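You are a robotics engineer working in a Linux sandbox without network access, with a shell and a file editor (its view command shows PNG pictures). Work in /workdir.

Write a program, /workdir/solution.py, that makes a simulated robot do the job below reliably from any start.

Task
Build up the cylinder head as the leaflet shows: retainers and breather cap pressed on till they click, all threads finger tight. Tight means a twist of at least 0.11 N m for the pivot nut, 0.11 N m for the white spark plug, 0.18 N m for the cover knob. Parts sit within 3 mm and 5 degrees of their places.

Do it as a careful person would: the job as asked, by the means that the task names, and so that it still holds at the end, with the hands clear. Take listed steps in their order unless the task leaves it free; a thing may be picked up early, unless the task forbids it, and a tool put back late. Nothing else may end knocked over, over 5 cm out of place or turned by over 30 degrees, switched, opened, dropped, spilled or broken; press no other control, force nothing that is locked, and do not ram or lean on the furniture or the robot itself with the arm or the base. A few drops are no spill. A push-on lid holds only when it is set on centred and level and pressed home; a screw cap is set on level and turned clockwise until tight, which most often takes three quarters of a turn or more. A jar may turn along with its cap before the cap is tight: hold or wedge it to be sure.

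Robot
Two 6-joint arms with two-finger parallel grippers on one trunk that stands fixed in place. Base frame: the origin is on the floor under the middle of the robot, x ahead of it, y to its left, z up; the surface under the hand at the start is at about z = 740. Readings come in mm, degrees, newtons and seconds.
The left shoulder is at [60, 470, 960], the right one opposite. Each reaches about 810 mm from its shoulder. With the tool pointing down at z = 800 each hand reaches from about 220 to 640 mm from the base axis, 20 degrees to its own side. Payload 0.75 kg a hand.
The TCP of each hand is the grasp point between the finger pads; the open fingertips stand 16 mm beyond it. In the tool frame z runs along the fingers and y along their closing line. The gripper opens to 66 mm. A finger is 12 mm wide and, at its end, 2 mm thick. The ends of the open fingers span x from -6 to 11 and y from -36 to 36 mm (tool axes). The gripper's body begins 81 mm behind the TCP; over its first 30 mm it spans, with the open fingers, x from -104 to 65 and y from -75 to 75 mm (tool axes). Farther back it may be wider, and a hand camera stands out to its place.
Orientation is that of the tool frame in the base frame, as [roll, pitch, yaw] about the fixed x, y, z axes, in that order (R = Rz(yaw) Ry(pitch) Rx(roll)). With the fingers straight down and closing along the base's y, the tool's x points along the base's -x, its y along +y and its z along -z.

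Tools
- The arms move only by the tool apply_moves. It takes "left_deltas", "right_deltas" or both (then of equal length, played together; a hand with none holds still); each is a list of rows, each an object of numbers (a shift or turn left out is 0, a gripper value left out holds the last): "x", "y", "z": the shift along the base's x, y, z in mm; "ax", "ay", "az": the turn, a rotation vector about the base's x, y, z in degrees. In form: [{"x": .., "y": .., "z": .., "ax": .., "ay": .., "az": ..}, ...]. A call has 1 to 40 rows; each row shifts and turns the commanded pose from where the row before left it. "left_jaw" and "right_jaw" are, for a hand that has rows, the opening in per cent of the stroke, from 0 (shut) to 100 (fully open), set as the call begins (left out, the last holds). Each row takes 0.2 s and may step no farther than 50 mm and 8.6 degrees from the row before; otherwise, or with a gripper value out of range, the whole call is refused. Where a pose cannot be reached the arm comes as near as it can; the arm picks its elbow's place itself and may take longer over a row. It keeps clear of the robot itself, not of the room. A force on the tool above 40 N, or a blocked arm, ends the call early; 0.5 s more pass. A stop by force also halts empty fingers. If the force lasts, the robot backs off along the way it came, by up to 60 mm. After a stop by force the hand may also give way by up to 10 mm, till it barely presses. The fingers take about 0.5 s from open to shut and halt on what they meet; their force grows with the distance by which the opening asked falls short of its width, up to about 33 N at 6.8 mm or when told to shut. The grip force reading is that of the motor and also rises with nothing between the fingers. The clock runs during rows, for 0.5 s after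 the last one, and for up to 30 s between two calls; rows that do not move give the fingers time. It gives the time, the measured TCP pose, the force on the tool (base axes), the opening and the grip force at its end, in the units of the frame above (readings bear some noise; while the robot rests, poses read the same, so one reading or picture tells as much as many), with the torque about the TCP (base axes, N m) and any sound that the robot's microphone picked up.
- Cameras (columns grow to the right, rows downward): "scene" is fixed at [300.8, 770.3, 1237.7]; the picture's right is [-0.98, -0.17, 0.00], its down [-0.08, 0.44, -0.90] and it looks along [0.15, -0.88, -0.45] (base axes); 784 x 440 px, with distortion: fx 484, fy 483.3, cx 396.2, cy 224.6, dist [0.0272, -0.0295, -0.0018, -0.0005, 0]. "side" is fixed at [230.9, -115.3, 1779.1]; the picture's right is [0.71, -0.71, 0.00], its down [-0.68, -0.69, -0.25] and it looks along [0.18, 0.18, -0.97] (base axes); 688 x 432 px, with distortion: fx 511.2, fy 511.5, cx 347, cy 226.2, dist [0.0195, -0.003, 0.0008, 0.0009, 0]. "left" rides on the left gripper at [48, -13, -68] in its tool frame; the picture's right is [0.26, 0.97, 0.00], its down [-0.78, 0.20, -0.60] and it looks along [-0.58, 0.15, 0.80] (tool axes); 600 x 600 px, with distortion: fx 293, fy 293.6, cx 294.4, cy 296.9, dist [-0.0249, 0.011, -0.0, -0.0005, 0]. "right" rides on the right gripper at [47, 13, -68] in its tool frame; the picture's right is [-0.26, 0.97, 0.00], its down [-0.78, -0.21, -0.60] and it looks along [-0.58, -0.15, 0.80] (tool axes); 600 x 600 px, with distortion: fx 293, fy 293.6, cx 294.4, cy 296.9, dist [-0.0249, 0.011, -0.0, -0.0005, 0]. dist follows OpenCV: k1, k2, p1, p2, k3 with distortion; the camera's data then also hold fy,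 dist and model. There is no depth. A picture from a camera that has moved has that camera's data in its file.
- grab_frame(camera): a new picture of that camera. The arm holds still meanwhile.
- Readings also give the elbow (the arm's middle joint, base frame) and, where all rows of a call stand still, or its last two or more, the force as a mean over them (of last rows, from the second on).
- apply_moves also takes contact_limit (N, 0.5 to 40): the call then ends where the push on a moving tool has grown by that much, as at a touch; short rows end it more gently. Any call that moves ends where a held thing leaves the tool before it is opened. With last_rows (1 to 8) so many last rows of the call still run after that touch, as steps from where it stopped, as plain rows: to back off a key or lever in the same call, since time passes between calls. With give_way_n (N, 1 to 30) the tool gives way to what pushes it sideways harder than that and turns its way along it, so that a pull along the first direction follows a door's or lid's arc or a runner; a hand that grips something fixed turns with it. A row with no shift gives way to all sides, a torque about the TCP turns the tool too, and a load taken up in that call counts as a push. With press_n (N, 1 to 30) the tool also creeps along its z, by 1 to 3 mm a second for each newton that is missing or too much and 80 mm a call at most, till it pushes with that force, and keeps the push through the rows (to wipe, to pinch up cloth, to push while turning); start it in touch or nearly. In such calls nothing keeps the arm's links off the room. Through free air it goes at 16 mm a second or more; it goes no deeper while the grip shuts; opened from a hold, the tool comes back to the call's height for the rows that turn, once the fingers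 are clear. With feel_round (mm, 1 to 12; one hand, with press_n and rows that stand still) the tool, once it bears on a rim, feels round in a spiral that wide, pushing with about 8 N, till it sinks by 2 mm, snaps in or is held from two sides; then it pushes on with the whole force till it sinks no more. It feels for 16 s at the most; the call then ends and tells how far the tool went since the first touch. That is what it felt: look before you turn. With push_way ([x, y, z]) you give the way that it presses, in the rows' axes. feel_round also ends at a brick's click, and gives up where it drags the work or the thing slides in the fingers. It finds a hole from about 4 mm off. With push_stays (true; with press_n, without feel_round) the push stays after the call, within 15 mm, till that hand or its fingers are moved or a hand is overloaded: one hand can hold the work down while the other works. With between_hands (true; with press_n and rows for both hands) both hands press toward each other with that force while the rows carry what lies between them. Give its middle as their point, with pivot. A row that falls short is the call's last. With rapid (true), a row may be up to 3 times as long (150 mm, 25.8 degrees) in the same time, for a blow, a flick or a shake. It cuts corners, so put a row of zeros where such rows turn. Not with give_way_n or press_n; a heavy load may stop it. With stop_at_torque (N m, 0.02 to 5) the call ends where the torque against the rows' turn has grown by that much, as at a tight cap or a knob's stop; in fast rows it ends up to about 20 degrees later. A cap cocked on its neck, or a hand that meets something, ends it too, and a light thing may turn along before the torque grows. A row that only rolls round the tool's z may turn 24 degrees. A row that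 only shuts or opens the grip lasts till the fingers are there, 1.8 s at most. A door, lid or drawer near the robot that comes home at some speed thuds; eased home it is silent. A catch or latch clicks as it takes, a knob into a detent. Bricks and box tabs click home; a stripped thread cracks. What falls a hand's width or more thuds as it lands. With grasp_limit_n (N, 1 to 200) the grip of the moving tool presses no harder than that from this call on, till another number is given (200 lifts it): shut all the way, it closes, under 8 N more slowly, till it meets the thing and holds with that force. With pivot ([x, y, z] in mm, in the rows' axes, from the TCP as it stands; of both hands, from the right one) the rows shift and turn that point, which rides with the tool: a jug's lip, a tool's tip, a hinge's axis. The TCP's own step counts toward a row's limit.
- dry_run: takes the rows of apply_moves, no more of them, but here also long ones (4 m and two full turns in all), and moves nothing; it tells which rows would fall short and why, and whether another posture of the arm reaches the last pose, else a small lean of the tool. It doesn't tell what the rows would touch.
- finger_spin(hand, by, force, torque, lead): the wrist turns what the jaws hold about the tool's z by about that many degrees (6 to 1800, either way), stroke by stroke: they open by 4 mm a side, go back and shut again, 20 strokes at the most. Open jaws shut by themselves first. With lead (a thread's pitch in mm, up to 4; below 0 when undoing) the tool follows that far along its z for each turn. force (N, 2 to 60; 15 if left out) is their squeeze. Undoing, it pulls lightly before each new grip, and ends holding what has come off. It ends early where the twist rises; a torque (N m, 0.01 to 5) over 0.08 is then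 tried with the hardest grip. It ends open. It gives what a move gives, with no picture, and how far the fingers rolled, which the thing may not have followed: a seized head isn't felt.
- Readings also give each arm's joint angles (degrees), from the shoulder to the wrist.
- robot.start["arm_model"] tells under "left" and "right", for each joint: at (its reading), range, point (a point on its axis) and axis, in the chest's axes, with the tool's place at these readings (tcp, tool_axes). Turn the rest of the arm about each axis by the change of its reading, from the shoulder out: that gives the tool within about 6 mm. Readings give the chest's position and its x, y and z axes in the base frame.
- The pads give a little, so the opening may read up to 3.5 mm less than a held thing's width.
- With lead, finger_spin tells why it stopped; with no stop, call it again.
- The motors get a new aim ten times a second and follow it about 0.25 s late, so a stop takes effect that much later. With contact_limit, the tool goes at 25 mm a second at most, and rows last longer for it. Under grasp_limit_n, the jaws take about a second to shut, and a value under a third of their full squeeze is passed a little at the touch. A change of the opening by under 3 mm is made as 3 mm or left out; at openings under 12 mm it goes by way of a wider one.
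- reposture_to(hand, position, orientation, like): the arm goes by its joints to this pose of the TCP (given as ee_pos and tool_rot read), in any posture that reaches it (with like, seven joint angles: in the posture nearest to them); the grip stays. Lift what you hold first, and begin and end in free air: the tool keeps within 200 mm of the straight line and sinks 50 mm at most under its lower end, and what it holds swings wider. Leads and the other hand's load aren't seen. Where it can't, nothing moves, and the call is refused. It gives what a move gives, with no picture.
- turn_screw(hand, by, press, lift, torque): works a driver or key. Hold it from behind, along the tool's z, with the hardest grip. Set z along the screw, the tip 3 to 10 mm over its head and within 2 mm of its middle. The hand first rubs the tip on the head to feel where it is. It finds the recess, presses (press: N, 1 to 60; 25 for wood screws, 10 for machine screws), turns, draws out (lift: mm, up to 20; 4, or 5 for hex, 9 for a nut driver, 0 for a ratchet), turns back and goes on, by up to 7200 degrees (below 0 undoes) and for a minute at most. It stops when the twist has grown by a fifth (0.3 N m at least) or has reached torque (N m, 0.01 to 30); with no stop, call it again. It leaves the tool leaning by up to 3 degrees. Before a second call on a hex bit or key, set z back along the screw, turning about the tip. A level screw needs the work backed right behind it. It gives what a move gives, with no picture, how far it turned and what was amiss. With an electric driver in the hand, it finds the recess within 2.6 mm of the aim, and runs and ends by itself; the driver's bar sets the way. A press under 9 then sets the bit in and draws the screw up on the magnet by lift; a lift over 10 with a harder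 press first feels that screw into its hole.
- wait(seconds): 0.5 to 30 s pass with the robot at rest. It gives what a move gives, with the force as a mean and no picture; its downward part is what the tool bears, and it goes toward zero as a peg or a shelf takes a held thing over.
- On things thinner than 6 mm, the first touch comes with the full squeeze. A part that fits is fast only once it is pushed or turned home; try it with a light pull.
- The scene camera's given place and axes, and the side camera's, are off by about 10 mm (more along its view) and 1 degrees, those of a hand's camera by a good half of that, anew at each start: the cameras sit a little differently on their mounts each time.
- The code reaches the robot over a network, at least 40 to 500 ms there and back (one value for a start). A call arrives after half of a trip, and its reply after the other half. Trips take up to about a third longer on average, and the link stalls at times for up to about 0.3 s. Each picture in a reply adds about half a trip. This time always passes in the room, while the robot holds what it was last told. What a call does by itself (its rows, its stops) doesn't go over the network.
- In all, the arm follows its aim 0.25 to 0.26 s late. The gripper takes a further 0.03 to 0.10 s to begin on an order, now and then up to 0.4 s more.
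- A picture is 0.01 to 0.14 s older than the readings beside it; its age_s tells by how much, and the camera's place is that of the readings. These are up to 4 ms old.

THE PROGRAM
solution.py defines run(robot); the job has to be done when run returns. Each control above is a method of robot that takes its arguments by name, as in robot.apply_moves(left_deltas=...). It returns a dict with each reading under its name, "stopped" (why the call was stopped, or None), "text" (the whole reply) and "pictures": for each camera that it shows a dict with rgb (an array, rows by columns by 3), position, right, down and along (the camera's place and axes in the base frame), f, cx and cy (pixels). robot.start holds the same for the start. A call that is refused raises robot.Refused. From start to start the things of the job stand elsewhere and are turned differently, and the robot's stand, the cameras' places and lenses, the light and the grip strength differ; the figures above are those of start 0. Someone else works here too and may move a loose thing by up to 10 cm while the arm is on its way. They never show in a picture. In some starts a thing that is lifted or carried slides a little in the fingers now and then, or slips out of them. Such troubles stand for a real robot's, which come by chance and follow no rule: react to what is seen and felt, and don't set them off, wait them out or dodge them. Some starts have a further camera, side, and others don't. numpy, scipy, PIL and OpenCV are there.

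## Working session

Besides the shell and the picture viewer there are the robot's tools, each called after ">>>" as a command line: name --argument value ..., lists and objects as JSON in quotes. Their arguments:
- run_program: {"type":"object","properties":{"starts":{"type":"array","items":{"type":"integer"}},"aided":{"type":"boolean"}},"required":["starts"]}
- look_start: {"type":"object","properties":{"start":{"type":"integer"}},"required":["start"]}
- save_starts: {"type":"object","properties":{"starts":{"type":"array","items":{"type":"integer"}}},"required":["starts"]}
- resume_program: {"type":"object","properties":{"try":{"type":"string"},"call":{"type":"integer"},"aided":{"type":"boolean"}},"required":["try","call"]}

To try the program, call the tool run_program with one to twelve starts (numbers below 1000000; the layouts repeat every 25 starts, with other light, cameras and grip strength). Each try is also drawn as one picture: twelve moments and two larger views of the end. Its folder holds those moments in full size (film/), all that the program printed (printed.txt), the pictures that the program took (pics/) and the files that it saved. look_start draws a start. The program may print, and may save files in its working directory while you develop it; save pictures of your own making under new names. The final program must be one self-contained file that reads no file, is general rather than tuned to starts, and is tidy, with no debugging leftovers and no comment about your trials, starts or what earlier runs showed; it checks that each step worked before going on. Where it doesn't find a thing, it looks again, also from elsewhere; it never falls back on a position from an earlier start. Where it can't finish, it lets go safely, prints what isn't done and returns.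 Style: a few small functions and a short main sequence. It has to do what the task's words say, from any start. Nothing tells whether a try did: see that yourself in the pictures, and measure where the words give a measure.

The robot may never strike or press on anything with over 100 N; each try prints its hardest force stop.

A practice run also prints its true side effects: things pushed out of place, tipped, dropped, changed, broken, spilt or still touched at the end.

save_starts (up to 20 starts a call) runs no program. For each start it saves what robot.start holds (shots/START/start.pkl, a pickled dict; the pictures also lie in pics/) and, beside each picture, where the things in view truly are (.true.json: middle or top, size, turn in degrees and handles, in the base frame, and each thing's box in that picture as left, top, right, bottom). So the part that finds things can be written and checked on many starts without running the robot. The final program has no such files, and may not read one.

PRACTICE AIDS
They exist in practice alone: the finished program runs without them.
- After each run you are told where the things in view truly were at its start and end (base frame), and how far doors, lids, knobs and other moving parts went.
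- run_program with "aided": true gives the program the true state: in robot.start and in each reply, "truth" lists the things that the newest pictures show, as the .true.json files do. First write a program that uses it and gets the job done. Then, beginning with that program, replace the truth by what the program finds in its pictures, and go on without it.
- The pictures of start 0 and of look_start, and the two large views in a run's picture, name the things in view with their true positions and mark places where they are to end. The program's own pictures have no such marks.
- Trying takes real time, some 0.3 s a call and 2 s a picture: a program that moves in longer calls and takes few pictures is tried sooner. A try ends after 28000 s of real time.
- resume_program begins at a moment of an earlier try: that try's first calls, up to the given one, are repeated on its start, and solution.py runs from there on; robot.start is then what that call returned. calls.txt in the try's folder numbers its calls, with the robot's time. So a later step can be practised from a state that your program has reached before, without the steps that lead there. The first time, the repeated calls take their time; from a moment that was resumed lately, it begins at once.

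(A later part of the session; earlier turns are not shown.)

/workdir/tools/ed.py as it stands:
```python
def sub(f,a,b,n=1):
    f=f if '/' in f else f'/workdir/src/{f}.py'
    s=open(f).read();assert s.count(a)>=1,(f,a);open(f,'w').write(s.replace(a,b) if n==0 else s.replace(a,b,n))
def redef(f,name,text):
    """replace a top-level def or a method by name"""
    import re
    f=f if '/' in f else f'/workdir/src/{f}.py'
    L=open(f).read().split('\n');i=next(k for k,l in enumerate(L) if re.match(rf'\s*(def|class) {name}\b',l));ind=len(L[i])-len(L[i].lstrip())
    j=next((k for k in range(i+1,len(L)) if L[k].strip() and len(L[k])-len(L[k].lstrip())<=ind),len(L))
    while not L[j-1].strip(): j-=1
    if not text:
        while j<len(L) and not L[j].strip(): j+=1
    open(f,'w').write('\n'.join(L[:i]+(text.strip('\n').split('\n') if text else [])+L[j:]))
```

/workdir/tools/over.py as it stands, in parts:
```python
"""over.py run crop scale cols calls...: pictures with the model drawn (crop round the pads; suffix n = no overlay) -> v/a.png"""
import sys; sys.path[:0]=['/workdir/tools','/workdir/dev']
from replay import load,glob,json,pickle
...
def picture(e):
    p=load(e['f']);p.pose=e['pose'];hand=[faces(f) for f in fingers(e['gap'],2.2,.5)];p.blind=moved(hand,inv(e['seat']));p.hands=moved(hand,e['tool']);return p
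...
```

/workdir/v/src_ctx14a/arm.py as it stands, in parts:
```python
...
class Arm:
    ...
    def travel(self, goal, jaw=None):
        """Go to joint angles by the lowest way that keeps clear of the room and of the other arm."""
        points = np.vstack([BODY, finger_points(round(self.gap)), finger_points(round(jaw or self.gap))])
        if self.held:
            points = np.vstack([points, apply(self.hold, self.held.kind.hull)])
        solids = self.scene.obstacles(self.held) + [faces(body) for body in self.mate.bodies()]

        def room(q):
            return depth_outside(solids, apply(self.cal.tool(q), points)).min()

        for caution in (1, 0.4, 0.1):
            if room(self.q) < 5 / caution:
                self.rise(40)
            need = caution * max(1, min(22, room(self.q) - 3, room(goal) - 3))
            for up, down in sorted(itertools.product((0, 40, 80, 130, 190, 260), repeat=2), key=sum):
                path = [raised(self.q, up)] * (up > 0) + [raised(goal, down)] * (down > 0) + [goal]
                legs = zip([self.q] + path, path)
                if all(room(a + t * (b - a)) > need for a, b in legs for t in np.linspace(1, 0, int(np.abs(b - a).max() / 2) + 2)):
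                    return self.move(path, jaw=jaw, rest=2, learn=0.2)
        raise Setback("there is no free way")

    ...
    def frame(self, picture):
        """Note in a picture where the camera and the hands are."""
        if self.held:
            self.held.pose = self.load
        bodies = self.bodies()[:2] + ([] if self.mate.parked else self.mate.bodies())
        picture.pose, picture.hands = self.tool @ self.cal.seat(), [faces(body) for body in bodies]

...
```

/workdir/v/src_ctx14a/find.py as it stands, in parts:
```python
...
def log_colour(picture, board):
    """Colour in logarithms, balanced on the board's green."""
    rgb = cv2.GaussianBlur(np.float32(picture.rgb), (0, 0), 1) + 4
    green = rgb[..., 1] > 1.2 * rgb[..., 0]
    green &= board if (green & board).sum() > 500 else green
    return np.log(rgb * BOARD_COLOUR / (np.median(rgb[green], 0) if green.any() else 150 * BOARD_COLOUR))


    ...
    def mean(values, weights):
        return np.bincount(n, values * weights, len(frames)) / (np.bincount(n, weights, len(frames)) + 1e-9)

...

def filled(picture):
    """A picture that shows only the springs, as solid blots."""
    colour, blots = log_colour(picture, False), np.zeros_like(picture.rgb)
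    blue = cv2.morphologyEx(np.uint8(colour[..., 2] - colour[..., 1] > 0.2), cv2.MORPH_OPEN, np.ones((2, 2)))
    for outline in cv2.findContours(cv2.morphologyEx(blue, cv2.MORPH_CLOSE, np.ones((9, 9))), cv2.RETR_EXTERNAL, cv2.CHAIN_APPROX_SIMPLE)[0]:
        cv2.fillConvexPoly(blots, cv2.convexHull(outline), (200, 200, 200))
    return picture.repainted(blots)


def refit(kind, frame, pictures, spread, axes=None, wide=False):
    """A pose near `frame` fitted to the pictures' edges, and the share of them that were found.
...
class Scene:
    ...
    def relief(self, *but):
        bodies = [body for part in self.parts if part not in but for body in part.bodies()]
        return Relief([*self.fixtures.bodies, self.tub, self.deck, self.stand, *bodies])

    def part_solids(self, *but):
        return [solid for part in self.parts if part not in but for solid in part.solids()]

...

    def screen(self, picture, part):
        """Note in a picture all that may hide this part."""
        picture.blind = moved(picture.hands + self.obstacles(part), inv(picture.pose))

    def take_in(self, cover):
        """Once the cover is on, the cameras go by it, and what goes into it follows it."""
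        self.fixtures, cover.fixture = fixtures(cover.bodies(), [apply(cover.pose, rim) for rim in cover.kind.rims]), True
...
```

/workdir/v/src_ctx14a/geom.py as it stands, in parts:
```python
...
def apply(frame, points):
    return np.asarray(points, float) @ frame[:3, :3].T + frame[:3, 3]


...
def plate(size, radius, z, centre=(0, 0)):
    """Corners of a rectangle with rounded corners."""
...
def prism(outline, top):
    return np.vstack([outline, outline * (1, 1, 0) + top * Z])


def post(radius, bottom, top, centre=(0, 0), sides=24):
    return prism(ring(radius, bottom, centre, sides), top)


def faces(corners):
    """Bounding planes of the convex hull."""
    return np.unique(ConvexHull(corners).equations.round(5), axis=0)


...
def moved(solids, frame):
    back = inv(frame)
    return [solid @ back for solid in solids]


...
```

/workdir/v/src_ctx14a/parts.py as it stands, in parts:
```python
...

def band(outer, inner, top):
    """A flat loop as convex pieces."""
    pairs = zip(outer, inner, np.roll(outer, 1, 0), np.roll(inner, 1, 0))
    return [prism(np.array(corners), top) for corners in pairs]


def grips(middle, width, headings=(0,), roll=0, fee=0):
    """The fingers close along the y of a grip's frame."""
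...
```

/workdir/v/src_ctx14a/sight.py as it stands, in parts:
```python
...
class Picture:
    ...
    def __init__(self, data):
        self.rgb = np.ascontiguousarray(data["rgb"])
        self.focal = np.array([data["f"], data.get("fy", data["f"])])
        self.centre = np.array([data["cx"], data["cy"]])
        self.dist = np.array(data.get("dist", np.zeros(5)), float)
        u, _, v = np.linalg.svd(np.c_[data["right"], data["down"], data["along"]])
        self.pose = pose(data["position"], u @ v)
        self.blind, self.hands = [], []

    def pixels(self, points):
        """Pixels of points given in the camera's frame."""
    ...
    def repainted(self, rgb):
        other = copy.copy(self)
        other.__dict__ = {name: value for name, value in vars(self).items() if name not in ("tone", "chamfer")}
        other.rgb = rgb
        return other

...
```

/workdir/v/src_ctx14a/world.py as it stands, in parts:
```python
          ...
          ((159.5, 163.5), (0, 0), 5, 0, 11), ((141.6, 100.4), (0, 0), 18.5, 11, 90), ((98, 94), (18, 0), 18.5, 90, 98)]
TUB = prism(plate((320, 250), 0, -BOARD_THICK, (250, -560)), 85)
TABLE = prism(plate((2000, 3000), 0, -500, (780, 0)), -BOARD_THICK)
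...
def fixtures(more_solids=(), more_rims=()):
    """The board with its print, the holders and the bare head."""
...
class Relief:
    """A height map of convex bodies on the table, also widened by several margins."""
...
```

```bash
cd /workdir; cat > /tmp/e1.py <<'EOF'
import sys; sys.path[:0]=['/workdir/tools']
from ed import *
# A: band to geom, ridges
redef('parts','band','')
sub('geom','''def faces(corners):''','''def band(outer, inner, top):
    """A flat loop as convex pieces."""
    pairs = zip(outer, inner, np.roll(outer, 1, 0), np.roll(inner, 1, 0))
    return [prism(np.array(corners), top) for corners in pairs]


def faces(corners):''')
sub('world','''TUB = prism''','''RIDGES = [*band(plate((78, 74), 0, 98, (18, 0)), plate((75, 71), 0, 98, (18, 0)), 104), post(11.6, 90, 98, (-54.2, 0))]
TUB = prism''')
sub('find','''return Relief([*self.fixtures.bodies, self.tub,''','''return Relief([*self.fixtures.bodies, *RIDGES, self.tub,''')
redef('find','obstacles','''    def screens(self, *but):
        return [*self.fixtures.solids, *map(faces, RIDGES), self.leaflet, *self.part_solids(*but)]

    def obstacles(self, *but):
        return self.screens(*but) + self.furniture''')
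redef('find','screen','''    def screen(self, picture, part):
        """Note in a picture all that may hide this part, and the springs that it may be mistaken for."""
        view = inv(picture.pose)
        springs = [view @ other.pose for other in self.parts if other.kind is SPRING and other is not part and other.pose is not None]
        picture.blind = moved(picture.hands + self.screens(part), view)
        picture.springs = [apply(frame, post(11, -1.5, 22.5)) for frame in springs if frame[2, 3] > 45]''')
sub('sight','''        self.blind, self.hands = [], []''','''        self.blind, self.hands, self.springs = [], [], []''')
redef('find','filled','''def filled(picture):
    """A picture that shows only a spring, as a solid blot; it is blind where the known springs are."""
    colour, blots = log_colour(picture, False), picture.repainted(np.zeros_like(picture.rgb))
    blue = cv2.morphologyEx(np.uint8(colour[..., 2] - colour[..., 1] > 0.2), cv2.MORPH_OPEN, np.ones((2, 2)))
    for corners in picture.springs:
        cv2.fillConvexPoly(blue, cv2.convexHull(np.int32(picture.pixels(corners))), 0)
        blots.blind = blots.blind + [faces((corners + 0.2 * (corners - corners.mean(0))) / 10)]
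    for outline in cv2.findContours(cv2.morphologyEx(blue, cv2.MORPH_CLOSE, np.ones((9, 9))), cv2.RETR_EXTERNAL, cv2.CHAIN_APPROX_SIMPLE)[0]:
        cv2.fillConvexPoly(blots.rgb, cv2.convexHull(outline), (200, 200, 200))
    return blots''')
EOF
python3 /tmp/e1.py; cat tools/over.py; cat tools/lv.py; python3 tools/lv.py 027_start117 190 275 | cut -c1-230
```

```text
"""over.py run crop scale cols calls...: pictures with the model drawn (crop round the pads; suffix n = no overlay) -> v/a.png"""
import sys; sys.path[:0]=['/workdir/tools','/workdir/dev']
from replay import load,glob,json,pickle
from harness import *
FIX=fixtures()
def draw(p,shape,frame,im,sc,col=(0,0,255)):
    _,uv,_,_=p.outline(shape,frame)
    for u,v in uv: cv2.circle(im,(int((u+.5)*sc),int((v+.5)*sc)),0,col,-1)
def entries(run):
    run=run if '/' in run else '/workdir/runs/'+run
    L=pickle.load(open(f'{run}/log.pkl','rb'));fs=[f for f in sorted(glob.glob(run+'/pics/*.png'),key=lambda f:int(f.split('/')[-1].split('_')[0])) if '/000_' not in f]
    first=L[0].get('first',0) if L[0]['name']=='note' else 0
    out={};n=first;k=0;G=sum(e['name']=='grab_frame' for e in L);fs=fs[len(fs)-G:]
    for e in L:
        if e['name']!='note': n+=1
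        if e['name']=='grab_frame': cur=out[n]=dict(f=fs[k],truth=e['reply'].get('truth'));k+=1
        elif e['name']=='note' and e.get('call') in out: out[e['call']].update(e)
    return out
def picture(e):
    p=load(e['f']);p.pose=e['pose'];hand=[faces(f) for f in fingers(e['gap'],2.2,.5)];p.blind=moved(hand,inv(e['seat']));p.hands=moved(hand,e['tool']);return p
if __name__=='__main__':
    run,crop,sc,cols=sys.argv[1:5];crop,sc,cols=int(crop),float(sc),int(cols);EE={};ims=[]
    for a in sys.argv[5:]:
        if ':' in a: run,a=a.split(':')
        E=EE[run]=EE.get(run) or entries(run);e=E[int(a.rstrip('n'))];p=picture(e)
        im=cv2.resize((255*(p.rgb[:,:,::-1]/255.)**.65).astype(np.uint8),None,fx=sc,fy=sc,interpolation=cv2.INTER_CUBIC)
        if a[-1]!='n':
            draw(p,FIX,inv(e['pose']),im,sc,(0,255,0))
            for name,f in e['parts']: draw(p,KINDS[name].shape,inv(e['pose'])@f,im,sc,(255,255,0))
            if e['held']: draw(p,KINDS[e['held']].shape,inv(e['seat'])@e['hold'],im,sc)
        c=p.pixels(apply(inv(e['seat']),(apply(e['hold'],KINDS[e['held']].middle)+PAD)/2 if e['held'] else PAD+20*Z));u,v=np.clip(c-crop/2,0,600-crop)
        im=im[int(v*sc):int(v*sc)+int(crop*sc),int(u*sc):int(u*sc)+int(crop*sc)][::-1,::-1].copy();cv2.putText(im,a,(4,14),0,.5,(0,255,255));ims.append(im)
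    ims+=[ims[0]*0]*(-len(ims)%cols);cv2.imwrite('/workdir/v/a.png',np.vstack([np.hstack(ims[k:k+cols]) for k in range(0,len(ims),cols)]))
"""lv.py run [from to]: compact log; runs of gauge/near lines are folded"""
import sys,re
a,b=(int(sys.argv[2]),int(sys.argv[3])) if len(sys.argv)>3 else (25,10**9)
buf=[]
def flush():
    if buf:
        l=buf[-1];e=re.search(r'err (\[.*?\])',l);t=re.search(r'tilt (\d+)$',l);p=re.search(r'(miss )?\[.*?\]',l)
        print(f"{buf[0].split()[0]}-{l.split()[0]} {l.split()[1]} x{len(buf)}{' SLID'*sum('SLID' in x for x in buf)} {l.split()[2]} {p.group(0)} err {e.group(1) if e else ''} tt {t.group(1) if t else ''}");buf.clear()
for l in open(f'/workdir/runs/{sys.argv[1]}/log.txt'):
    l=l.rstrip();w=l.split()
    if not w or not w[0].isdigit(): print(l[:200]);continue
    if not a<=int(w[0])<=b: continue
    if w[1] in('gauge','near'):
        if buf and buf[-1].split()[1]!=w[1]: flush()
        buf.append(l)
    else: flush();print(re.sub(r'\s+',' ',l)[:170])
flush()
192-192 gauge x1 0.67/2 [ -4.4 -21.4 108.2] err [-0.7 -0.5  2.7] tt 176
192 lower 10.99 0.0 12.1
195-195 gauge x1 0.60/2 [ -3.9 -20.1 100.7] err [-0.4 -0.3  3.2] tt 176
195 lower 0 0.0 4.52
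198-198 gauge x1 0.74/2 [ -4.5 -20.2 102.5] err [-0.9 -0.4  5. ] tt 176
198 lower 0 0.0 6.46
201-201 gauge x1 0.75/2 [ -4.6 -20.3 102.8] err [-1.2 -0.3  5.3] tt 176
201 lower 0 2.5 6.57
204-204 gauge x1 0.71/2 [ -4.9 -20.6 102.8] err [-1.7  0.4  6.3] tt 180
204 lower 0 5.0 6.3
207-207 gauge x1 0.63/2 [ -4.6 -19.6 100.2] err [-0.6  0.4  2.7] tt 179
207 lower 0 7.5 3.65
210-210 gauge x1 0.64/2 [ -4.8 -19.7 100.6] err [-0.4  0.4  4.1] tt 180
210 lower 0 7.5 4.34
210 caught [ -6.7 -20.3 108.9] roll 72.3 F [-0.6, 1.6, 20.1] T [0.45, -0.38, -0.04] gap 18.0 [ -4.8 -19.7 100.6]
213-219 gauge x3 0.74/2 [ -3.9 -19.9 121.7] err [ 0.6 -0.3  1.2] tt 179
219 lower 27.5 0 25.4
222-222 gauge x1 0.72/2 [ -2.6 -20.5 105.3] err [0.2 0.4 1.8] tt 178
222 lower 7.4 0.0 9.27
225-225 gauge x1 0.64/2 [ -3.5 -20.   99.2] err [ 0.2 -0.2  1.7] tt 178
225 lower 0 0.0 3.15
228-228 gauge x1 0.68/2 [ -3.5 -20.1  99.4] err [ 0.2 -0.2  1.9] tt 178
228 lower 0 0.0 3.36
231-231 gauge x1 0.65/2 [ -3.6 -20.1  99.4] err [ 0.2 -0.2  1.9] tt 178
231 lower 0 2.5 3.33
234-234 gauge x1 0.63/2 [ -3.7 -20.   99.7] err [-0.1 -0.   2.2] tt 179
234 lower 0 5.0 3.57
237-237 gauge x1 0.66/2 [ -4.  -20.  100.4] err [-0.4  0.1  2.9] tt 179
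237 lower 0 7.5 4.24
237 caught [ -6.2 -20.6 108.7] roll 78.4 F [0.6, 4.8, 15.1] T [0.29, -0.49, -0.07] gap 17.9 [ -4. -20. 100.4]
240-246 gauge x3 0.71/2 [ -4.2 -19.7 121.6] err [ 0.3 -0.   2.1] tt 178
246 lower 27.5 0 25.38
249-249 gauge x1 0.74/2 [ -3.4 -19.4 105. ] err [0.1 0.2 1.5] tt 177
249 lower 7.38 0.0 8.78
252-252 gauge x1 0.71/2 [ -3.4 -20.6 100.6] err [0.1 0.2 3.1] tt 179
252 lower 0 0.0 4.38
255-255 gauge x1 0.73/2 [ -3.5 -20.4 101.5] err [-0.   0.4  4. ] tt 179
255 lower 0 0.0 5.3
258-258 gauge x1 0.72/2 [ -3.9 -20.3 101.4] err [-0.1  0.8  3.9] tt 178
258 lower 0 2.5 5.29
261-261 gauge x1 0.72/2 [ -4.  -20.2 101.5] err [-0.2 -0.1  4. ] tt 178
261 lower 0 5.0 5.37
264-264 gauge x1 0.71/2 [ -4.1 -20.1 101.7] err [-0.3  0.1  4.2] tt 179
264 lower 0 7.5 5.52
269 inspect 0.83 False [ -4.2 -20.2 102.6] tilt 1.5 yaw -164 |true [ -3.7 -19.9 107. ] err [-0.4 -0. 6.1] yaw -72 tilt 180
269 !! SETBACK spring the valve spring does not sit right F [0.3, -0.4, -5.5] T [-0.11, -0.08, 0.0] gap 24.0
271 == spring#1 placed=False t=365 real=993 cpu=143
271 plan spring left cost 7 lean -9 w 19 gap 31.0 final True tilt 8
274 confirm [ -2.7 -19.7 102.5] tilt 2.2 yaw -164 0.29 |true [ -3.7 -19.9 107. ] err [1. 0.6 6. ] yaw -72 tilt 180
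```

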